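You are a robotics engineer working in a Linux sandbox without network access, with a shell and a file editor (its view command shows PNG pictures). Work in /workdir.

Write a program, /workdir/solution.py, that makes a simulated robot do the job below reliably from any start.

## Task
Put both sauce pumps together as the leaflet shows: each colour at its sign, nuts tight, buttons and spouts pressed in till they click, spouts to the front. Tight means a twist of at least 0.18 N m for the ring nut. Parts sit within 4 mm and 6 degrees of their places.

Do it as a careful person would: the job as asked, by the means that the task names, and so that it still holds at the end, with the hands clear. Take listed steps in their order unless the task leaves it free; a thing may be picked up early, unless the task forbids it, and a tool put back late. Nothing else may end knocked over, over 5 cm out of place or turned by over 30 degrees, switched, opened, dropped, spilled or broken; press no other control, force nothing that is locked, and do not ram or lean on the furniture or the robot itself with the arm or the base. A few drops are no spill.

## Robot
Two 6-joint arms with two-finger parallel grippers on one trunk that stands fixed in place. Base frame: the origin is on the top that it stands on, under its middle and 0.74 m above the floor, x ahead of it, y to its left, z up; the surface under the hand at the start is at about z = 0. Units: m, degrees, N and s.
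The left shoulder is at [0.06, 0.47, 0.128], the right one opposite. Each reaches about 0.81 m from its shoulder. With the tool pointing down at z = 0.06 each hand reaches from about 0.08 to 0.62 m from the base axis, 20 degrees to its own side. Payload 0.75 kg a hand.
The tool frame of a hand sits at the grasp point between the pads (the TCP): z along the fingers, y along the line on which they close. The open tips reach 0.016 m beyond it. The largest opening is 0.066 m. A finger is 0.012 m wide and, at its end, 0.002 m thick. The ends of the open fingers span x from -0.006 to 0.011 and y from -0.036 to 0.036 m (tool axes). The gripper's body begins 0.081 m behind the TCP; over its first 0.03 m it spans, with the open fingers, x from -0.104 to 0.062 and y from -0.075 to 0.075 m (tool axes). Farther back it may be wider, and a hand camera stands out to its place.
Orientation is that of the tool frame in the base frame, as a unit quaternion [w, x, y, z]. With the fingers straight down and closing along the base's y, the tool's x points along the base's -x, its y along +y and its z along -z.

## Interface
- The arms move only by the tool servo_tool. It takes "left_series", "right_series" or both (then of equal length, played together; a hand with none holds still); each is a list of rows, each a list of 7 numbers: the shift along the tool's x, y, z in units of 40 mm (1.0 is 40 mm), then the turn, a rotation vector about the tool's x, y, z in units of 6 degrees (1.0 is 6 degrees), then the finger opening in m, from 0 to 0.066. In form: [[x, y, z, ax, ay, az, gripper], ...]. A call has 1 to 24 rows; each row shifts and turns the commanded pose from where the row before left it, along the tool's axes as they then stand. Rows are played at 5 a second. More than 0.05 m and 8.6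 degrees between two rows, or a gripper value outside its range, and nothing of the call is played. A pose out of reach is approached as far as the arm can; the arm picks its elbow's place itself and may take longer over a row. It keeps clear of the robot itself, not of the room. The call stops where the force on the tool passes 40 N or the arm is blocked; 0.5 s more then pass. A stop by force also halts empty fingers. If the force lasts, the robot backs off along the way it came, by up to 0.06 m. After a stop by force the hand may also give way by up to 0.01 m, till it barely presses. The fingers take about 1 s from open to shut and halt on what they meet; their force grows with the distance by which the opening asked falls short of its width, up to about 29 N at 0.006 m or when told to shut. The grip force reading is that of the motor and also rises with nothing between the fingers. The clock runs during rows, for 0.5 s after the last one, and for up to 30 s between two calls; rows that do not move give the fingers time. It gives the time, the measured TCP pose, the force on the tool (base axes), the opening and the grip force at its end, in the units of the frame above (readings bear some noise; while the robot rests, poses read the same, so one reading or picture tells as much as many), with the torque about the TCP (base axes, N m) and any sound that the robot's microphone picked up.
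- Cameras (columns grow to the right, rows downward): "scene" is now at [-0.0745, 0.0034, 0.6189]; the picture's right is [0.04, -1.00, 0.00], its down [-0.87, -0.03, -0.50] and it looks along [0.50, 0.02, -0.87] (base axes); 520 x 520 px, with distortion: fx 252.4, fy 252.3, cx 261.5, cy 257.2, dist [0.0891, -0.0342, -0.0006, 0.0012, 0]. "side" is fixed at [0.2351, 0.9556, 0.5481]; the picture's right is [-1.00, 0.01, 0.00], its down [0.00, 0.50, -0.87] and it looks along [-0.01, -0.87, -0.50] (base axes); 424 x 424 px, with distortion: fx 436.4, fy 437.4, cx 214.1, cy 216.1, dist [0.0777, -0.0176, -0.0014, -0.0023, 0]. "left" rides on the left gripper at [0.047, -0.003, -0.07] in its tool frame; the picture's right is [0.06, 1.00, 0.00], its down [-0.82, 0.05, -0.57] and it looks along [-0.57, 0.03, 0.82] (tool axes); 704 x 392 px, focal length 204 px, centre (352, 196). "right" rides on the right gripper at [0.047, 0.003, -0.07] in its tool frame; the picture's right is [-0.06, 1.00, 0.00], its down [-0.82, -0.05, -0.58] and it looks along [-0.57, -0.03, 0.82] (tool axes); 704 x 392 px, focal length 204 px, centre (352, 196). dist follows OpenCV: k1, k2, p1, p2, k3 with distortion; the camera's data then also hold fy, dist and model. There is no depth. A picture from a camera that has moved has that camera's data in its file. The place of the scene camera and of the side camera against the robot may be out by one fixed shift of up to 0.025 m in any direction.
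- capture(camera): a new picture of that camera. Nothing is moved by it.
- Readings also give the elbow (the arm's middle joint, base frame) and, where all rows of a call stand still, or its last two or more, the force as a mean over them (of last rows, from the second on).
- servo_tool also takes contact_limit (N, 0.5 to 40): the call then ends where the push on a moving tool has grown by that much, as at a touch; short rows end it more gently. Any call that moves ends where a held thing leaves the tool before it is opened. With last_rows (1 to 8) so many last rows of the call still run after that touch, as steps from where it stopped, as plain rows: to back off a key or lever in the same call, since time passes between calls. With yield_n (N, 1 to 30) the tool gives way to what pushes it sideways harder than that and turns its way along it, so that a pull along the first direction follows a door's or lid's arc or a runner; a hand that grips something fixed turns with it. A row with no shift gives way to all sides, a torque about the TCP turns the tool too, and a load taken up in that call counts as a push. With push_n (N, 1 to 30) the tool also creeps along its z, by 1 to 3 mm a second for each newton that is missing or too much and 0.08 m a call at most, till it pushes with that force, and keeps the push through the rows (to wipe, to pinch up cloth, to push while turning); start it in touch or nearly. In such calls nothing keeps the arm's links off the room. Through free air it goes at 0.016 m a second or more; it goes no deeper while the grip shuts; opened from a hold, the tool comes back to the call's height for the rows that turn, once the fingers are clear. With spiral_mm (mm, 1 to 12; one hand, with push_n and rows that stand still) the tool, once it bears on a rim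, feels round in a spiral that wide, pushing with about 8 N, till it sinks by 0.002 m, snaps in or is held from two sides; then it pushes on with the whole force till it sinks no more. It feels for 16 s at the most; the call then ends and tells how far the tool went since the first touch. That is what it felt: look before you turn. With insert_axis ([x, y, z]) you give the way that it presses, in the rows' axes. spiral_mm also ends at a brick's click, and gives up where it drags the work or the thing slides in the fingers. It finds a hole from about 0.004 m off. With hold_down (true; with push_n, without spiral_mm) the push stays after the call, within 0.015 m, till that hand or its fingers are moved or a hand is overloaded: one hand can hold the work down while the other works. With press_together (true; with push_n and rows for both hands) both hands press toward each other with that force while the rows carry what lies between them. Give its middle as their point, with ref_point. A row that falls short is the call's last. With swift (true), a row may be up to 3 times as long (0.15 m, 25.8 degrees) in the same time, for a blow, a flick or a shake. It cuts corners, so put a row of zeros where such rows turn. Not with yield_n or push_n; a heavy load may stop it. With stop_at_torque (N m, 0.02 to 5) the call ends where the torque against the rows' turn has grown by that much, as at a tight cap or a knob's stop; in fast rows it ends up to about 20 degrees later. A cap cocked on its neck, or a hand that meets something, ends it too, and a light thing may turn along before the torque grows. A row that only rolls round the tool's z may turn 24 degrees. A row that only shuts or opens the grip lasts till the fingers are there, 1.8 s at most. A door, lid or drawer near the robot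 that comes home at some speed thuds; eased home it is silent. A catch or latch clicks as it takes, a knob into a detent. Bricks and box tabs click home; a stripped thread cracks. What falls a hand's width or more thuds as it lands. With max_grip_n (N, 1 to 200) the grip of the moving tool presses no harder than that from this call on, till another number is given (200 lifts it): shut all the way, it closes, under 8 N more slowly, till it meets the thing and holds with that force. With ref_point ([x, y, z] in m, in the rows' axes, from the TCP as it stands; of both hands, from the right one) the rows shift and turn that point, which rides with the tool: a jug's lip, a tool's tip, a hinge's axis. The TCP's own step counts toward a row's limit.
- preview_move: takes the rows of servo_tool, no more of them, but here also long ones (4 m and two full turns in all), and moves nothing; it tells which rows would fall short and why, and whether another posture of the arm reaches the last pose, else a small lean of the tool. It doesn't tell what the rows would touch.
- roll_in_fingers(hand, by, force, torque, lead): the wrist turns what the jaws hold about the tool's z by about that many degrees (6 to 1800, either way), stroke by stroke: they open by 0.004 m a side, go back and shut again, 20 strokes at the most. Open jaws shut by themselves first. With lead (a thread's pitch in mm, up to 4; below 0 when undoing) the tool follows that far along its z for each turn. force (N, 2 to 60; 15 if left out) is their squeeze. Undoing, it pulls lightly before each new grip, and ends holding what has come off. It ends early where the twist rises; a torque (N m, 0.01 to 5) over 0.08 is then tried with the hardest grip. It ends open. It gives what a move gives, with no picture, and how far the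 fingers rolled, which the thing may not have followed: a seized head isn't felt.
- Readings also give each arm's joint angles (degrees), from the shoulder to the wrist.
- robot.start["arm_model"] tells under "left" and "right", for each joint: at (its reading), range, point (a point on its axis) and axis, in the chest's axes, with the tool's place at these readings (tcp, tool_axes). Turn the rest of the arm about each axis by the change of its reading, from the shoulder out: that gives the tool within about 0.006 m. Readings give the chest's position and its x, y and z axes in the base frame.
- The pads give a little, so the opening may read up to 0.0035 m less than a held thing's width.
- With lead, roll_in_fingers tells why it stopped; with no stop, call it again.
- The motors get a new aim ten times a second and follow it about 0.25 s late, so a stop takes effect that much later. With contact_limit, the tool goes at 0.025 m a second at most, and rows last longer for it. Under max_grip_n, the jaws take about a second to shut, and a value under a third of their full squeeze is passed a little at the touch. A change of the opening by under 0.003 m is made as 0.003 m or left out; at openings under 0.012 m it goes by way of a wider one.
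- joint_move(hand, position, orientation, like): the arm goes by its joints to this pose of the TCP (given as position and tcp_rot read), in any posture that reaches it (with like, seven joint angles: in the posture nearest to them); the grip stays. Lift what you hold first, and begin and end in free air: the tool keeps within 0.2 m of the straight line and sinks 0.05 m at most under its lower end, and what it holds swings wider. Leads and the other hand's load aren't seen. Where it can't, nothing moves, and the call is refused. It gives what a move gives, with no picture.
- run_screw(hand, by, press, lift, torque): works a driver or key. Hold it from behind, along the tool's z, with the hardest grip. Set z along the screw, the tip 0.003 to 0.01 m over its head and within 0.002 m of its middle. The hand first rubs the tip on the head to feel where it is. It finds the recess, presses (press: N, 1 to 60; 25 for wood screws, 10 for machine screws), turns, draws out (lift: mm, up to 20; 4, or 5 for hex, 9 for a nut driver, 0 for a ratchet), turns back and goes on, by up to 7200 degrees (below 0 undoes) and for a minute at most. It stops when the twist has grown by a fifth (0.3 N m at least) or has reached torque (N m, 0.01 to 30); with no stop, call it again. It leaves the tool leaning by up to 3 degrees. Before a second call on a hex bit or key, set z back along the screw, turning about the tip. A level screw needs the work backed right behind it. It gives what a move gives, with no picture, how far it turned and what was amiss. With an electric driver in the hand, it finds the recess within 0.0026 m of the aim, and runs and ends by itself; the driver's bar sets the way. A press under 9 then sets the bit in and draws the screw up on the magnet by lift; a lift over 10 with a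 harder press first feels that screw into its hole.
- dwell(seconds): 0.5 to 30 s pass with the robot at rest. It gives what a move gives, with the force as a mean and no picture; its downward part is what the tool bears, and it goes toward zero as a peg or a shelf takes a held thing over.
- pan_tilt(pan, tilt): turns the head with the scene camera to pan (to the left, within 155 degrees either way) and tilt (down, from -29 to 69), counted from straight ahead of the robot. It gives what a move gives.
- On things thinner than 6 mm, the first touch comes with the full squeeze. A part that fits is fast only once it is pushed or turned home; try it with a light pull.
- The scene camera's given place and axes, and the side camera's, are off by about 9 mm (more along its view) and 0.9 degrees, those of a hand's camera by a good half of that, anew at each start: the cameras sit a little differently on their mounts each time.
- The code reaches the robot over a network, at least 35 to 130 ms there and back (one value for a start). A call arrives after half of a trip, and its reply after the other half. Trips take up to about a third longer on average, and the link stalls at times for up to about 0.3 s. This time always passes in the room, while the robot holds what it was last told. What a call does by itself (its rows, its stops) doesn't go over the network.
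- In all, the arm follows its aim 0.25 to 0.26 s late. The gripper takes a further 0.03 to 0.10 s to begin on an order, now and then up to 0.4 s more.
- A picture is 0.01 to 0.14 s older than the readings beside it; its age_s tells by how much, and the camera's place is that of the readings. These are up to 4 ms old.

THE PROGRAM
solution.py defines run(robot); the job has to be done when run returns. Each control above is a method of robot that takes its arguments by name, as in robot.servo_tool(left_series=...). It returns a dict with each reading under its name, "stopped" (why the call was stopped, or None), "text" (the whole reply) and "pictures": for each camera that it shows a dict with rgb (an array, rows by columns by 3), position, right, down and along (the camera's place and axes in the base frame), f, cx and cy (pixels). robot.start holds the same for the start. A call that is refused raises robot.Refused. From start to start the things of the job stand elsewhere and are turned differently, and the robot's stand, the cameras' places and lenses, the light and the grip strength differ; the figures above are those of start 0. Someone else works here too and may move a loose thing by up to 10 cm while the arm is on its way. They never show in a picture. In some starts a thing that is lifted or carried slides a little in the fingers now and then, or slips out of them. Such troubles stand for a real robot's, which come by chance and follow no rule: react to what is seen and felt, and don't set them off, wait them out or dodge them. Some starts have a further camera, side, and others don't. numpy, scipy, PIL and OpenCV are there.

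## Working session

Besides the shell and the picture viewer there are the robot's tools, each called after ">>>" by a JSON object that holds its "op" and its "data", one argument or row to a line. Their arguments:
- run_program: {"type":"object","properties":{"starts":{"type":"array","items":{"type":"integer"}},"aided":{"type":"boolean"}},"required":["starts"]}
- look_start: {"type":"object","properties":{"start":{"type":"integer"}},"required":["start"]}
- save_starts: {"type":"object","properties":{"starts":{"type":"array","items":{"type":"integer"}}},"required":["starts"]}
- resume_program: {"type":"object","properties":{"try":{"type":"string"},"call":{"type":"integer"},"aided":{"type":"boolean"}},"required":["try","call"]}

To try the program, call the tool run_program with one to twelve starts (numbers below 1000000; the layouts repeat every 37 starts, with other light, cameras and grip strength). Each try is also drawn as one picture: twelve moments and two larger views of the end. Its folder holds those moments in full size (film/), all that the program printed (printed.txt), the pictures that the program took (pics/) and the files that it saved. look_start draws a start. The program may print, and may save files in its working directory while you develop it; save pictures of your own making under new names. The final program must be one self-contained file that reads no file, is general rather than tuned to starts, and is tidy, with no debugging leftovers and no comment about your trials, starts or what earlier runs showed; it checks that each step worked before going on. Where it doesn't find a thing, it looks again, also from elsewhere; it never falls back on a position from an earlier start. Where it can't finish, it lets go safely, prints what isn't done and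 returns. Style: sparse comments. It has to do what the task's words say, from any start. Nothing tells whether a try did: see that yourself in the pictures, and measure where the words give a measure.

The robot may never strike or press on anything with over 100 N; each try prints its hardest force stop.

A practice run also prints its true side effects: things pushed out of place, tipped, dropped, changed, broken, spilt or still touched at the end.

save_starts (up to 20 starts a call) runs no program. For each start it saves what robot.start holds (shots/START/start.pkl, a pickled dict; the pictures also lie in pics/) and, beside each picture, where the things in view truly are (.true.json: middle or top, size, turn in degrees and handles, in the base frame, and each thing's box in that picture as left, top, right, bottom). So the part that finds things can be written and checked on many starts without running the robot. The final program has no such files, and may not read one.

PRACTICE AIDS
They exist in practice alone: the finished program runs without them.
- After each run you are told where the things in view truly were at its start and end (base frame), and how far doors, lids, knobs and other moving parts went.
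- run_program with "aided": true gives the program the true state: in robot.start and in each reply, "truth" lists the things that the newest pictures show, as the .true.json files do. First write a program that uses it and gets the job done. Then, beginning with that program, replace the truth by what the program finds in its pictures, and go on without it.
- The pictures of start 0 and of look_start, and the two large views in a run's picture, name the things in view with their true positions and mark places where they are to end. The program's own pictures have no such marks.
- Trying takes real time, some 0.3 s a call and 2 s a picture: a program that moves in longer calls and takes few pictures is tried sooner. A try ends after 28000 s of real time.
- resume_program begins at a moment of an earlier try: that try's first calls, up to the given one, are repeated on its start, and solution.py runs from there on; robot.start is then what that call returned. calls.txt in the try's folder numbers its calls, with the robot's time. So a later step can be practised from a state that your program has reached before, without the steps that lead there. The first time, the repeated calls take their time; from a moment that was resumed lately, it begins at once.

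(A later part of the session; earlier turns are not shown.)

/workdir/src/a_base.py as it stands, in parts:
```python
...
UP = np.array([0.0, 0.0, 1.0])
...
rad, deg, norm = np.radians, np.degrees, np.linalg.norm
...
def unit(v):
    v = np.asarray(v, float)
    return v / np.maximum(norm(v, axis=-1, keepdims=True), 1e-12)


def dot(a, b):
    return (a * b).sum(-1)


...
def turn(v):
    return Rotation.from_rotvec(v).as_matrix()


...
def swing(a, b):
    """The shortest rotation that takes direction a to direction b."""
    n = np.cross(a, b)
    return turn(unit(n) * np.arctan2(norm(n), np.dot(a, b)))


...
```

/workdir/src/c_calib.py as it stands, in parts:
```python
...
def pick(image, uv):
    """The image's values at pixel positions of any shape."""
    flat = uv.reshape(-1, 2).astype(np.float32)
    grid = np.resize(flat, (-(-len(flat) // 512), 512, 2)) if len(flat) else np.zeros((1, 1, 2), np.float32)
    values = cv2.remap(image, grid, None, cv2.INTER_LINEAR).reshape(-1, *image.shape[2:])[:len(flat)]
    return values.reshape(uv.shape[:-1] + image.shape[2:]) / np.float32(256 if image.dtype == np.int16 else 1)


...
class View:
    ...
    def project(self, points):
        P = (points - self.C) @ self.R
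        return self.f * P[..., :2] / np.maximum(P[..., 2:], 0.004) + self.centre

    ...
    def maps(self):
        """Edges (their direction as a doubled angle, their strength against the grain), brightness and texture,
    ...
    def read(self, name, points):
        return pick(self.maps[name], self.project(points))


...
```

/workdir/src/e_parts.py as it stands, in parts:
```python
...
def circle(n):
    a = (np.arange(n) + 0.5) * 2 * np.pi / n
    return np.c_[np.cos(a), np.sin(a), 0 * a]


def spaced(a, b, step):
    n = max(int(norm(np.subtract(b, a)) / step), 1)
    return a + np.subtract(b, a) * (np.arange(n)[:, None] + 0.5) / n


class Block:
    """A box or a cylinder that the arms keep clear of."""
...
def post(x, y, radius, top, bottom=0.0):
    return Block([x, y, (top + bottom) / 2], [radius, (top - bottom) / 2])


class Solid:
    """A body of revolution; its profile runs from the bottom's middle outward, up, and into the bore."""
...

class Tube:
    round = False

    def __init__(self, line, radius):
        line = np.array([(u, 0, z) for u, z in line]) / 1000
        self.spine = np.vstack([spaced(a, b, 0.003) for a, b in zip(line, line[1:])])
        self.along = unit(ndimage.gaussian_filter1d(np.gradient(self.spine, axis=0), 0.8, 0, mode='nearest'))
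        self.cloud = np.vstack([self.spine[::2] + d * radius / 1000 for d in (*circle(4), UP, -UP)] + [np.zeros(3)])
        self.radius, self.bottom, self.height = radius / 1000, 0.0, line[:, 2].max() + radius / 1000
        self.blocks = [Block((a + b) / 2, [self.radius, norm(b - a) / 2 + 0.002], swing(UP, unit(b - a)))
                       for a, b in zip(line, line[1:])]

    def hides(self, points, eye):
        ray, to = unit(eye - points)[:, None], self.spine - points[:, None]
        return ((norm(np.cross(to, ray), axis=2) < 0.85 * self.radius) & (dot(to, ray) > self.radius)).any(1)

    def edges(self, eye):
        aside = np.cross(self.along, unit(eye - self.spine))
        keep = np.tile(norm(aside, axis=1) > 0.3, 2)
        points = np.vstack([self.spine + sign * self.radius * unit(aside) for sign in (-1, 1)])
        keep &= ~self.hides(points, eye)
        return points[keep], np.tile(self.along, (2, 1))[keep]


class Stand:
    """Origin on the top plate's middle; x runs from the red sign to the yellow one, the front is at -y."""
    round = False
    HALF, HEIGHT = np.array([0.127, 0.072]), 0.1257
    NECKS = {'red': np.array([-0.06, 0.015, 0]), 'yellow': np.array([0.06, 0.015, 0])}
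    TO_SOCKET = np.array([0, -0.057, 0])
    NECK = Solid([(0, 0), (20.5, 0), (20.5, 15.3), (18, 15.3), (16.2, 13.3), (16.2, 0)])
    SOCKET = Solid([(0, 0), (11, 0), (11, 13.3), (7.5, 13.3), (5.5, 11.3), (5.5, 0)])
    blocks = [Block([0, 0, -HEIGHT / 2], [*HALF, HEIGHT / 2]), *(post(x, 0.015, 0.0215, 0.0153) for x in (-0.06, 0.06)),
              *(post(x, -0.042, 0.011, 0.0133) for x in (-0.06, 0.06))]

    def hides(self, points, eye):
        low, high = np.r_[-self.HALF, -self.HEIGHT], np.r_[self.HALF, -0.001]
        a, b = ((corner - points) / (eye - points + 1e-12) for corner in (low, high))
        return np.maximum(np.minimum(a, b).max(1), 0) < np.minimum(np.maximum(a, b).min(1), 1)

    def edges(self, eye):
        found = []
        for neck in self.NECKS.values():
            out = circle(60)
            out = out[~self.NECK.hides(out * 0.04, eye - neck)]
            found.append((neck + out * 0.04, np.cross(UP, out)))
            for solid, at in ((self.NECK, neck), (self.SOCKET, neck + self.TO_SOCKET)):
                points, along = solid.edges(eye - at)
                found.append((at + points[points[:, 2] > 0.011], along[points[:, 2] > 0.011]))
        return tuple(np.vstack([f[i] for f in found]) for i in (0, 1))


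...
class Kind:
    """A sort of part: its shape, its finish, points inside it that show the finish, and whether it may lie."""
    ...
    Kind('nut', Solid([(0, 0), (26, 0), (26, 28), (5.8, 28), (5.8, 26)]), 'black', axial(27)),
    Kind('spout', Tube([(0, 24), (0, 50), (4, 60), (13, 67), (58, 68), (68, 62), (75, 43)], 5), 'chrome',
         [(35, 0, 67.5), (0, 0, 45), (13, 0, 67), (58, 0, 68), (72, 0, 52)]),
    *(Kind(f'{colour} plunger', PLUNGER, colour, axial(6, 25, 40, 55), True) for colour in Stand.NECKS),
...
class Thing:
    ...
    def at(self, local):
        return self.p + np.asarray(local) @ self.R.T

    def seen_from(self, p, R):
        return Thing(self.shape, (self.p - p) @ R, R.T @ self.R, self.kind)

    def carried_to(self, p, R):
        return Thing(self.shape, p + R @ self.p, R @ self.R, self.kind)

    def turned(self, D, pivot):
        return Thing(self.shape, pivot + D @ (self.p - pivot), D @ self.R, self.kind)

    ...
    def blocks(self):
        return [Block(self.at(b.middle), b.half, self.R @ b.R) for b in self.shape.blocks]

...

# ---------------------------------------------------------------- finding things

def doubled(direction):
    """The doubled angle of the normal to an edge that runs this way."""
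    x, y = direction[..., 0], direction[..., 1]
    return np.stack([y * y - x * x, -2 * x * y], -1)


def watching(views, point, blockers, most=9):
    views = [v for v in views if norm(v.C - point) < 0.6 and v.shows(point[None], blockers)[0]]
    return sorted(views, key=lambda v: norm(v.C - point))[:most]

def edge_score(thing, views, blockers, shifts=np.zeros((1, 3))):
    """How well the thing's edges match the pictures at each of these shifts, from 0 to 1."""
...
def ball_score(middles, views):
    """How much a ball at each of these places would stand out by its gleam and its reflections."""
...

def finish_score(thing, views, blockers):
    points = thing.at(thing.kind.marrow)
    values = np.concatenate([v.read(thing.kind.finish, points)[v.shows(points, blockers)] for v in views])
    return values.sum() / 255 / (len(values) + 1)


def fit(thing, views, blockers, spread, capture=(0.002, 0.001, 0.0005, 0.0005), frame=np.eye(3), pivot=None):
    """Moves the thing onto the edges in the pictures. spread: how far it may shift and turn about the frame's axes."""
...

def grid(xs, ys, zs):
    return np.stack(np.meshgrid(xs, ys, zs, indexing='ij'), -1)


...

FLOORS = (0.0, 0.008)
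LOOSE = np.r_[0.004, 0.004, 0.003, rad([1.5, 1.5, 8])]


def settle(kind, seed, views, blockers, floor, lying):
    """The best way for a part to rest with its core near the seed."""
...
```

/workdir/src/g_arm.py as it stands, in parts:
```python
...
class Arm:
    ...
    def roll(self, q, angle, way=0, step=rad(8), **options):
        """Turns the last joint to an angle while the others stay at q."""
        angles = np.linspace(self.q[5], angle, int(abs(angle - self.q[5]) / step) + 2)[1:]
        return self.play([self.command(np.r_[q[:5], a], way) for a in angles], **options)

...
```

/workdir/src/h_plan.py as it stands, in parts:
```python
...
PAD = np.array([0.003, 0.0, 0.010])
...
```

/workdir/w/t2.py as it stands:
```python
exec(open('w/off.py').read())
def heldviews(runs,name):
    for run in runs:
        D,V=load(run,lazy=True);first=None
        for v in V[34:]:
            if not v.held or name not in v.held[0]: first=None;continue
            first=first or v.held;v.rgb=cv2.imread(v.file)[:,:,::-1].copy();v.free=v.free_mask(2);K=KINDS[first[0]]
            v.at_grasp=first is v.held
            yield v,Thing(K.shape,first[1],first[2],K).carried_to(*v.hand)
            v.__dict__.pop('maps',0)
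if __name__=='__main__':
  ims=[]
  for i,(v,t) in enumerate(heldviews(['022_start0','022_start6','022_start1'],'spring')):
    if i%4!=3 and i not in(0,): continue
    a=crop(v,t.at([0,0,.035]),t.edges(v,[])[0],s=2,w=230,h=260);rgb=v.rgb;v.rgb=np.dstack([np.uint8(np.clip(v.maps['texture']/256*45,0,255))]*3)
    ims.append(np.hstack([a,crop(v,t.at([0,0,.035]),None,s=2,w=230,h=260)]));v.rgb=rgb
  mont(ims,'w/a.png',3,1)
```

```bash
cd /workdir; export OMP_NUM_THREADS=1; python3 - <<'X'
s=open('src/e_parts.py').read()
old=s[s.index('class Tube:'):s.index('class Stand:')]
new='''class Spout:
    """A bent tube on a collar, with its origin at the end of the plug below the collar and its mouth toward +x."""
    round, radius, bottom = False, 0.005, 0.0
    LINE = np.array([(u, 0, z) for u, z in [(0, 24), (0, 50), (4, 60), (13, 67), (58, 68), (68, 62), (75, 43)]]) / 1000
    COLLAR = Solid([(0, 13.5), (9, 13.5), (9, 23.6), (0, 23.6)])

    def __init__(self):
        pieces = list(zip(self.LINE, self.LINE[1:]))
        self.spine = np.vstack([spaced(a, b, 0.003) for a, b in pieces])
        self.along = unit(ndimage.gaussian_filter1d(np.gradient(self.spine, axis=0), 0.8, 0, mode='nearest'))
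        self.cloud = np.vstack([np.zeros(3), self.COLLAR.cloud, *(self.spine[::2] + d * self.radius for d in (*circle(4), UP, -UP))])
        self.blocks = [Block((a + b) / 2, [self.radius, norm(b - a) / 2 + 0.002], swing(UP, unit(b - a))) for a, b in pieces]
        self.blocks.append(post(0, 0, 0.009, 0.024))

    def hides(self, points, eye):
        ray, to = unit(eye - points)[:, None], self.spine - points[:, None]
        return ((norm(np.cross(to, ray), axis=2) < 0.85 * self.radius) & (dot(to, ray) > self.radius)).any(1)

    def edges(self, eye):
        aside = np.cross(self.along, unit(eye - self.spine))
        keep, ring = norm(aside, axis=1) > 0.3, circle(36)
        points = np.vstack([(self.spine + sign * self.radius * unit(aside))[keep] for sign in (-1, 1)] + [ring * 0.009 + 0.0236 * UP])
        shown = ~self.hides(points, eye)
        return points[shown], np.vstack([self.along[keep], self.along[keep], np.cross(UP, ring)])[shown]


'''
s=s.replace(old,new)
s=s.replace("Kind('spout', Tube([(0, 24), (0, 50), (4, 60), (13, 67), (58, 68), (68, 62), (75, 43)], 5), 'chrome',\n         [","Kind('spout', Spout(), 'chrome', [")
s=s.replace('''def finish_score(''','''def coil_score(spring, view, shifts):
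    """How well the spring's outline parts a busy patch of the picture from calm surroundings, at each shift."""
    points = spring.at(np.vstack([circle(36) * 0.0125 + z * UP for z in (0.0007, 0.0493)]))
    corners = points[cv2.convexHull(np.float32(view.project(points)), returnPoints=False)[:, 0]]
    outline = np.vstack([spaced(a, b, 0.002) for a, b in zip(corners, np.roll(corners, 1, 0))])
    uv = view.project(outline)
    out = unit(np.roll(uv, 1, 0) - np.roll(uv, -1, 0))[:, ::-1] * [-1, 1]
    out *= np.sign(dot(out, uv - uv.mean(0)))[:, None]
    uv = view.project(outline + shifts[:, None])
    busy = [np.minimum(pick(view.maps['texture'], uv + k * out) / 3.5, 1) for k in (-5, -1, 4, 7)]
    return (np.minimum(*busy[:2]) - np.mean(busy[2:], 0)).mean(1)


def close_score(thing, view, blockers, shifts=np.zeros((1, 3))):
    """How well a part suits a close picture at each of these shifts."""
    if thing.kind.name == 'ball':
        return ball_score(thing.p + shifts, [view])
    return coil_score(thing, view, shifts) if thing.kind.name == 'spring' else edge_score(thing, [view], blockers, shifts)


def finish_score(''')
s=s.replace('''def grid(xs''','''def polished(thing, view, blockers, spread, frame=np.eye(3), pivot=None):
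    """The thing fitted to a close picture, with its score."""
    thing = thing.carried_to(np.zeros(3), np.eye(3))
    if thing.kind.name in ('ball', 'spring'):
        shifts = grid(*np.linspace(-1, 1, 7) * np.minimum(spread[:3, None], 0.0015)).reshape(-1, 3) @ frame.T
        scores = close_score(thing, view, blockers, shifts)
        thing.p += shifts[scores > scores.max() - 0.03].mean(0)
    else:
        fit(thing, [view], blockers, spread, (0.0015, 0.001, 0.0005, 0.0003), frame, pivot)
    thing.score = close_score(thing, view, blockers)[0]
    return thing


def in_fingers(thing, view, pad, across):
    """Where a held part is that was last seen as thing, and whether it has slid or swung about the pads' axis."""
    down = unit(across * across[2] - UP)
    frame = np.c_[np.cross(across, down), across, down]
    shifts = grid(np.arange(-0.012, 0.0121, 0.0015), [0], np.arange(-0.009, 0.024, 0.001)).reshape(-1, 3)
    guesses = []
    for angle in np.arange(-30, 31, 5):
        swung = thing.turned(turn(across * rad(angle)), pad)
        doubt = np.abs(shifts) @ [10, 0, 2] + 0.005 * abs(angle)
        scores = close_score(swung, view, [], shifts @ frame.T) - doubt
        guesses.append((scores.max(), doubt[scores.argmax()], swung.carried_to(frame @ shifts[scores.argmax()], np.eye(3))))
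    best, slid = polished(thing, view, [], HELD, frame, pad), False
    bar = best.score + 0.04
    for _, doubt, guess in sorted(guesses, key=lambda guess: -guess[0])[:3]:
        guess = polished(guess, view, [], SLID, frame, pad)
        if guess.score - doubt > bar:
            best, slid, bar = guess, True, guess.score - doubt
    return best, slid


def grid(xs''')
s=s.replace("FLOORS = (0.0, 0.008)\n","")
s=s.replace("LOOSE = np.r_[0.004, 0.004, 0.003, rad([1.5, 1.5, 8])]\n\n\n","")
s=s.replace('''# ---------------------------------------------------------------- finding things

''','''# ---------------------------------------------------------------- finding things

FLOORS = (0.0, 0.008)
# How far a fit may shift and turn a part: on the table, seen from afar and from close by; in the fingers.
LOOSE = np.r_[0.004, 0.004, 0.003, rad([1.5, 1.5, 8])]
STANDING = np.r_[0.002, 0.002, 0.0004, rad([0.5, 0.5, 3])]
HELD = np.r_[0.0004, 0.0007, 0.001, rad([0.5, 1, 1])]
SLID = np.r_[0.001, 0.0007, 0.0015, rad([0.5, 3, 1])]


''')
open('src/e_parts.py','w').write(s)
X
cat > w/t3.py <<'X'
exec(open('w/t2.py').read().split("if __name__")[0])
for name in sys.argv[1].split(','):
  for v,t in heldviews(sys.argv[2:],name):
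    p,R=v.hand;pad=p+R@PAD
    if v.at_grasp:
        g=polished(t,v,[],STANDING,pivot=pad);base=g.seen_from(p,R);print();print(v.call,name,'grasp',(g.p-t.p)@R*1000,'%.2f'%g.score,end=' ');n=0;continue
    n+=1
    if n>3: continue
    t=base.carried_to(p,R);o=[]
    for up in (0,.005,.011):
        g,slid=in_fingers(t.carried_to(up*UP,np.eye(3)),v,pad,R[:,1]);e=(g.p-t.p)@R*1000;o.append('%s%.1f,%.1f'%('*'*slid,e[0],e[2]))
    print('|',' '.join(o),'%.2f'%g.score,end=' ')
X
python3 w/t3.py barrel,spring,plunger,nut,button,spout 022_start0 022_start6 022_start1
```

```text
81 barrel grasp [-0.01  0.73 -0.  ] 0.51 | -0.3,-0.0 *-0.3,0.0 *-0.3,0.0 0.51 | *-0.8,3.7 *-0.8,3.7 *-0.8,3.7 0.46 | *-0.4,4.0 *-0.4,4.0 *-0.4,4.0 0.47 
103 barrel grasp [ 0.1  -0.36 -0.2 ] 0.51 | -0.1,-0.1 *-0.1,-0.0 *-0.1,-0.0 0.47 | 0.1,-0.4 *0.1,-0.5 *0.1,-0.5 0.47 | 0.1,-0.5 *0.1,-0.7 *0.1,-0.7 0.47 
81 barrel grasp [-0.38 -0.08 -0.08] 0.46 | *3.0,11.4 *3.0,11.4 *3.0,11.4 0.48 | *4.3,11.8 *4.3,11.8 *4.3,11.8 0.50 | *3.8,11.9 *3.9,11.9 *3.9,11.9 0.51 
105 barrel grasp [-0.    0.09 -0.1 ] 0.46 | 0.1,0.2 *0.1,0.3 *0.1,0.3 0.47 | 0.3,-0.4 *0.3,-0.6 *0.3,-0.6 0.39 | 0.2,0.1 *0.2,0.2 *0.2,0.2 0.37 
81 barrel grasp [ 0.26  0.2  -0.29] 0.48 | 0.1,-0.3 *0.1,-0.5 *0.1,-0.5 0.48 | *-0.0,3.0 *-0.0,3.0 *-0.0,3.0 0.44 | *-0.0,2.9 *-0.0,2.9 *-0.0,2.9 0.42 
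104 barrel grasp [-0.53 -0.5  -0.12] 0.47 | 0.1,0.6 *0.1,0.8 *0.1,0.8 0.49 | 0.2,0.3 *0.2,0.3 *0.2,0.3 0.49 | 0.2,-0.2 *0.2,-0.3 *0.2,-0.3 0.49 
166 spring grasp [0.67 0.49 0.13] 0.44 | *-2.2,-3.5 *-6.5,-4.3 *0.7,-1.6 0.52 | *-5.9,-4.3 *-5.0,-5.0 *-4.7,-5.3 0.53 | *-6.2,-4.0 *-5.5,-4.7 *-5.7,-4.4 0.52 
190 spring grasp [-0.31 -1.26 -0.02] 0.53 | -0.0,-0.2 *0.1,-0.4 *0.1,-0.4 0.60 | -0.1,-0.5 *-0.1,-1.2 *-0.1,-1.2 0.46 | -0.0,-0.2 *-0.1,-1.1 *-0.1,-1.1 0.36 
160 spring grasp [-0.51  0.92  0.09] 0.62 | -0.1,-0.2 *0.0,-0.9 *0.0,-0.9 0.65 | -0.0,-0.1 *0.0,-0.5 *0.0,-0.5 0.57 | -0.1,-0.3 *0.1,-0.6 *0.1,-0.6 0.55 
184 spring grasp [-0.44 -0.26 -0.15] 0.62 | -0.0,-0.6 *0.3,-1.3 *0.3,-1.3 0.62 | -0.0,-0.3 *0.2,-0.7 *0.2,-0.7 0.42 | 0.1,-0.2 *0.6,-0.9 *0.6,-0.9 0.47 
163 spring grasp [ 0.13  0.94 -0.17] 0.60 | -0.1,-0.6 *1.0,-3.2 *1.0,-3.2 0.66 | *-0.1,-3.4 -0.4,-4.2 *-0.1,-3.4 0.46 | *3.0,-4.5 -0.4,-4.2 *3.1,-4.7 0.43 
188 spring grasp [1.06 0.58 0.01] 0.55 | -0.1,-0.3 *-0.2,-0.5 *-0.2,-0.5 0.65 | *3.3,-1.2 *3.1,-0.8 *2.8,-0.5 0.41 | -0.1,-0.3 *0.0,-0.8 *-0.0,-0.7 0.37 
211 plunger grasp [-0.74  0.05 -0.08] 0.39 | -0.1,0.0 *-0.3,0.9 *-0.3,0.9 0.41 | 0.7,-0.3 *-0.1,2.8 *-0.1,2.8 0.34 | 0.0,0.2 *-0.5,2.1 *-0.5,2.0 0.40 
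240 plunger grasp [-0.37  0.18 -0.02] 0.40 | 0.1,0.1 *-0.4,2.7 *-0.4,2.7 0.41 | -0.3,-0.0 *-0.9,4.1 *-0.8,3.8 0.31 | 0.1,-0.2 1.0,-4.7 *-0.4,1.9 0.38 
206 plunger grasp [-0.15  0.68 -0.08] 0.43 | 0.3,-0.5 *0.6,-1.4 *0.6,-1.4 0.42 | 0.2,0.9 -0.4,-5.0 *0.6,-1.6 0.35 | *-7.8,3.1 *-5.0,-4.5 *-4.8,-5.3 0.35 
210 plunger grasp [-0.05  1.14 -0.02] 0.44 | -0.3,0.8 *-0.3,0.9 *-0.3,0.9 0.47 | -0.4,0.5 *-0.7,2.7 *-0.7,2.7 0.35 | -0.1,-0.3 *0.2,-1.9 *0.2,-1.8 0.31 
236 plunger grasp [-0.6  -0.21  0.01] 0.43 | -0.3,-0.3 0.7,-5.0 *0.7,-5.0 0.40 | 0.5,0.6 *-2.1,3.1 *-2.1,3.1 0.36 | 0.5,0.0 *0.2,1.0 *3.4,-2.7 0.39 
275 nut grasp [0.22 0.62 0.16] 0.39 | *-1.4,2.4 *-1.3,2.5 *-1.1,2.6 0.53 | *-0.5,2.4 *-0.5,2.6 *-0.8,3.0 0.50 | *-1.4,2.1 *-1.4,2.2 *-1.4,2.2 0.52 
295 nut grasp [ 0.18 -0.14 -0.07] 0.32 | 0.4,1.5 *0.4,1.7 *0.5,1.7 0.45 | *0.2,3.3 *0.2,3.3 *0.2,3.3 0.52 | *0.5,4.7 *0.5,4.7 *0.5,4.7 0.51 
259 nut grasp [ 0.2  -0.98  0.61] 0.49 | -0.4,0.5 *-0.5,0.7 *-0.5,0.7 0.53 | *-1.5,1.1 *-1.4,1.0 *-1.4,1.0 0.46 | *-1.1,0.7 *-1.1,0.7 *-1.1,0.7 0.48 
283 nut grasp [0.27 0.86 0.02] 0.28 | *-0.4,3.1 *-0.4,3.1 *-0.4,3.1 0.48 | *0.6,3.2 *0.6,3.2 *0.6,3.2 0.52 | *1.0,3.7 *1.0,3.8 *1.0,3.7 0.52 
484 button grasp [-1.01 -0.18  0.01] 0.43 | *1.6,-1.1 *1.6,-1.1 *1.6,-1.1 0.46 | 0.1,0.4 *0.2,0.1 *0.2,0.1 0.45 | 0.1,0.2 *1.5,-1.2 *1.5,-1.2 0.44 
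508 button grasp [0.2  0.75 0.25] 0.47 | 0.1,0.7 *-0.2,1.0 *-0.2,0.9 0.45 | 0.3,1.0 *1.3,1.1 *1.2,1.2 0.45 | 0.7,0.8 *1.0,0.7 *1.0,0.6 0.46 
506 button grasp [-0.86  1.23 -0.05] 0.42 | -0.0,0.2 *-0.3,0.4 *-0.5,0.6 0.45 | 0.1,0.2 *0.2,0.0 *0.2,0.0 0.42 | -0.1,-0.1 *-0.4,0.1 *-0.4,0.1 0.46 
537 spout grasp [ 1.13 -0.5   0.19] 0.45 | 0.2,-0.0 *-2.4,11.6 *1.7,8.4 0.47 | -0.1,-0.6 *3.3,-1.4 *3.3,-1.4 0.42 | *3.1,-1.2 *5.3,-3.1 *3.1,-1.2 0.43 
569 spout grasp [ 0.11  0.27 -0.09] 0.42 | -0.0,-0.3 *1.2,-5.0 *0.2,-3.4 0.44 | -0.1,-0.4 0.0,-4.5 *-0.2,-5.9 0.50 | 0.0,-0.2 0.3,-4.1 *-0.7,-0.4 0.44 
```

```bash
cd /workdir && ls -la src w && wc -l src/*
```

```text
src:
total 100
drwxr-xr-x 2 agent agent  4096 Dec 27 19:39 .
drwxr-xr-x 9 agent agent  4096 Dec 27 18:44 ..
-rw-r--r-- 1 agent agent  3362 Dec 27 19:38 a_base.py
-rw-r--r-- 1 agent agent  9337 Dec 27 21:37 c_calib.py
-rw-r--r-- 1 agent agent 23466 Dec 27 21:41 e_parts.py
-rw-r--r-- 1 agent agent  6376 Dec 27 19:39 f_room.py
-rw-r--r-- 1 agent agent 13558 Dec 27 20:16 g_arm.py
-rw-r--r-- 1 agent agent  5004 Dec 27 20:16 h_plan.py
-rw-r--r-- 1 agent agent 19996 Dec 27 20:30 i_job.py

w:
total 13388
drwxr-xr-x 2 agent agent    4096 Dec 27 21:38 .
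drwxr-xr-x 9 agent agent    4096 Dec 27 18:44 ..
-rw-r--r-- 1 agent agent 1665616 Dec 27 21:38 a.png
-rw-r--r-- 1 agent agent  322866 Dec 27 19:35 b.png
-rw-r--r-- 1 agent agent  658247 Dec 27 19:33 b0.pkl
-rw-r--r-- 1 agent agent  652142 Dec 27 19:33 b1.pkl
-rw-r--r-- 1 agent agent    5483 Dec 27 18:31 ba.py
-rw-r--r-- 1 agent agent    4588 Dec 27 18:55 ba2.py
-rwxr-xr-x 1 agent agent     602 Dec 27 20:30 build.sh
-rw-r--r-- 1 agent agent  630124 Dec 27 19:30 c.png
-rw-r--r-- 1 agent agent    2060 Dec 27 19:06 cover.py
-rw-r--r-- 1 agent agent    6801 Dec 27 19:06 d_arm_old.py
-rw-r--r-- 1 agent agent    3871 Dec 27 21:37 dev.py
-rw-r--r-- 1 agent agent     428 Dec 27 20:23 e_1.py
-rw-r--r-- 1 agent agent    1324 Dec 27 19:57 e_2.py
-rw-r--r-- 1 agent agent    1874 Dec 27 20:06 e_3.py
-rw-r--r-- 1 agent agent    1244 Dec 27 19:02 e_ctl.py
-rw-r--r-- 1 agent agent    2683 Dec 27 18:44 e_geo.py
-rw-r--r-- 1 agent agent     241 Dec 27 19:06 e_survey.py
-rw-r--r-- 1 agent agent    2358 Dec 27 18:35 fit1.py
-rw-r--r-- 1 agent agent    2354 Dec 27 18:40 kin.py
-rw-r--r-- 1 agent agent     766 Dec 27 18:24 mont.py
-rw-r--r-- 1 agent agent    3430 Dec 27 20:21 o0.txt
-rw-r--r-- 1 agent agent    3733 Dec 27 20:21 o1.txt
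-rw-r--r-- 1 agent agent    7554 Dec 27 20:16 off.py
-rw-r--r-- 1 agent agent     633 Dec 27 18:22 ov.py
-rw-r--r-- 1 agent agent 3123706 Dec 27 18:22 ov0.png
-rw-r--r-- 1 agent agent 3046343 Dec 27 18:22 ov1.png
-rw-r--r-- 1 agent agent 3142105 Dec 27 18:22 ov2.png
-rw-r--r-- 1 agent agent  284932 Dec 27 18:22 ov3.png
-rwxr-xr-x 1 agent agent     450 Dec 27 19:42 sh.sh
-rw-r--r-- 1 agent agent     666 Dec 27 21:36 t1.py
-rw-r--r-- 1 agent agent     907 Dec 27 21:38 t2.py
-rw-r--r-- 1 agent agent     609 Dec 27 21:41 t3.py
-rw-r--r-- 1 agent agent    1155 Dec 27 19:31 t_ball.py
-rw-r--r-- 1 agent agent    1224 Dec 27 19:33 t_ball2.py
-rw-r--r-- 1 agent agent    1546 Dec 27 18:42 t_cal.py
-rw-r--r-- 1 agent agent    1995 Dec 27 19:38 t_find.py
-rw-r--r-- 1 agent agent     991 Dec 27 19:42 t_hone.py
-rw-r--r-- 1 agent agent    1440 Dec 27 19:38 t_plan.py
-rw-r--r-- 1 agent agent    1320 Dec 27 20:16 t_plan2.py
-rw-r--r-- 1 agent agent    1782 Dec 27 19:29 t_room.py
-rw-r--r-- 1 agent agent     908 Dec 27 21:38 t_slide.py
-rw-r--r-- 1 agent agent    1337 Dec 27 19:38 t_survey.py
-rw-r--r-- 1 agent agent    1941 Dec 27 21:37 t_track.py
-rw-r--r-- 1 agent agent     610 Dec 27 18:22 tab.py
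  107 src/a_base.py
  175 src/c_calib.py
  451 src/e_parts.py
  118 src/f_room.py
  276 src/g_arm.py
  107 src/h_plan.py
  378 src/i_job.py
 1612 total
```

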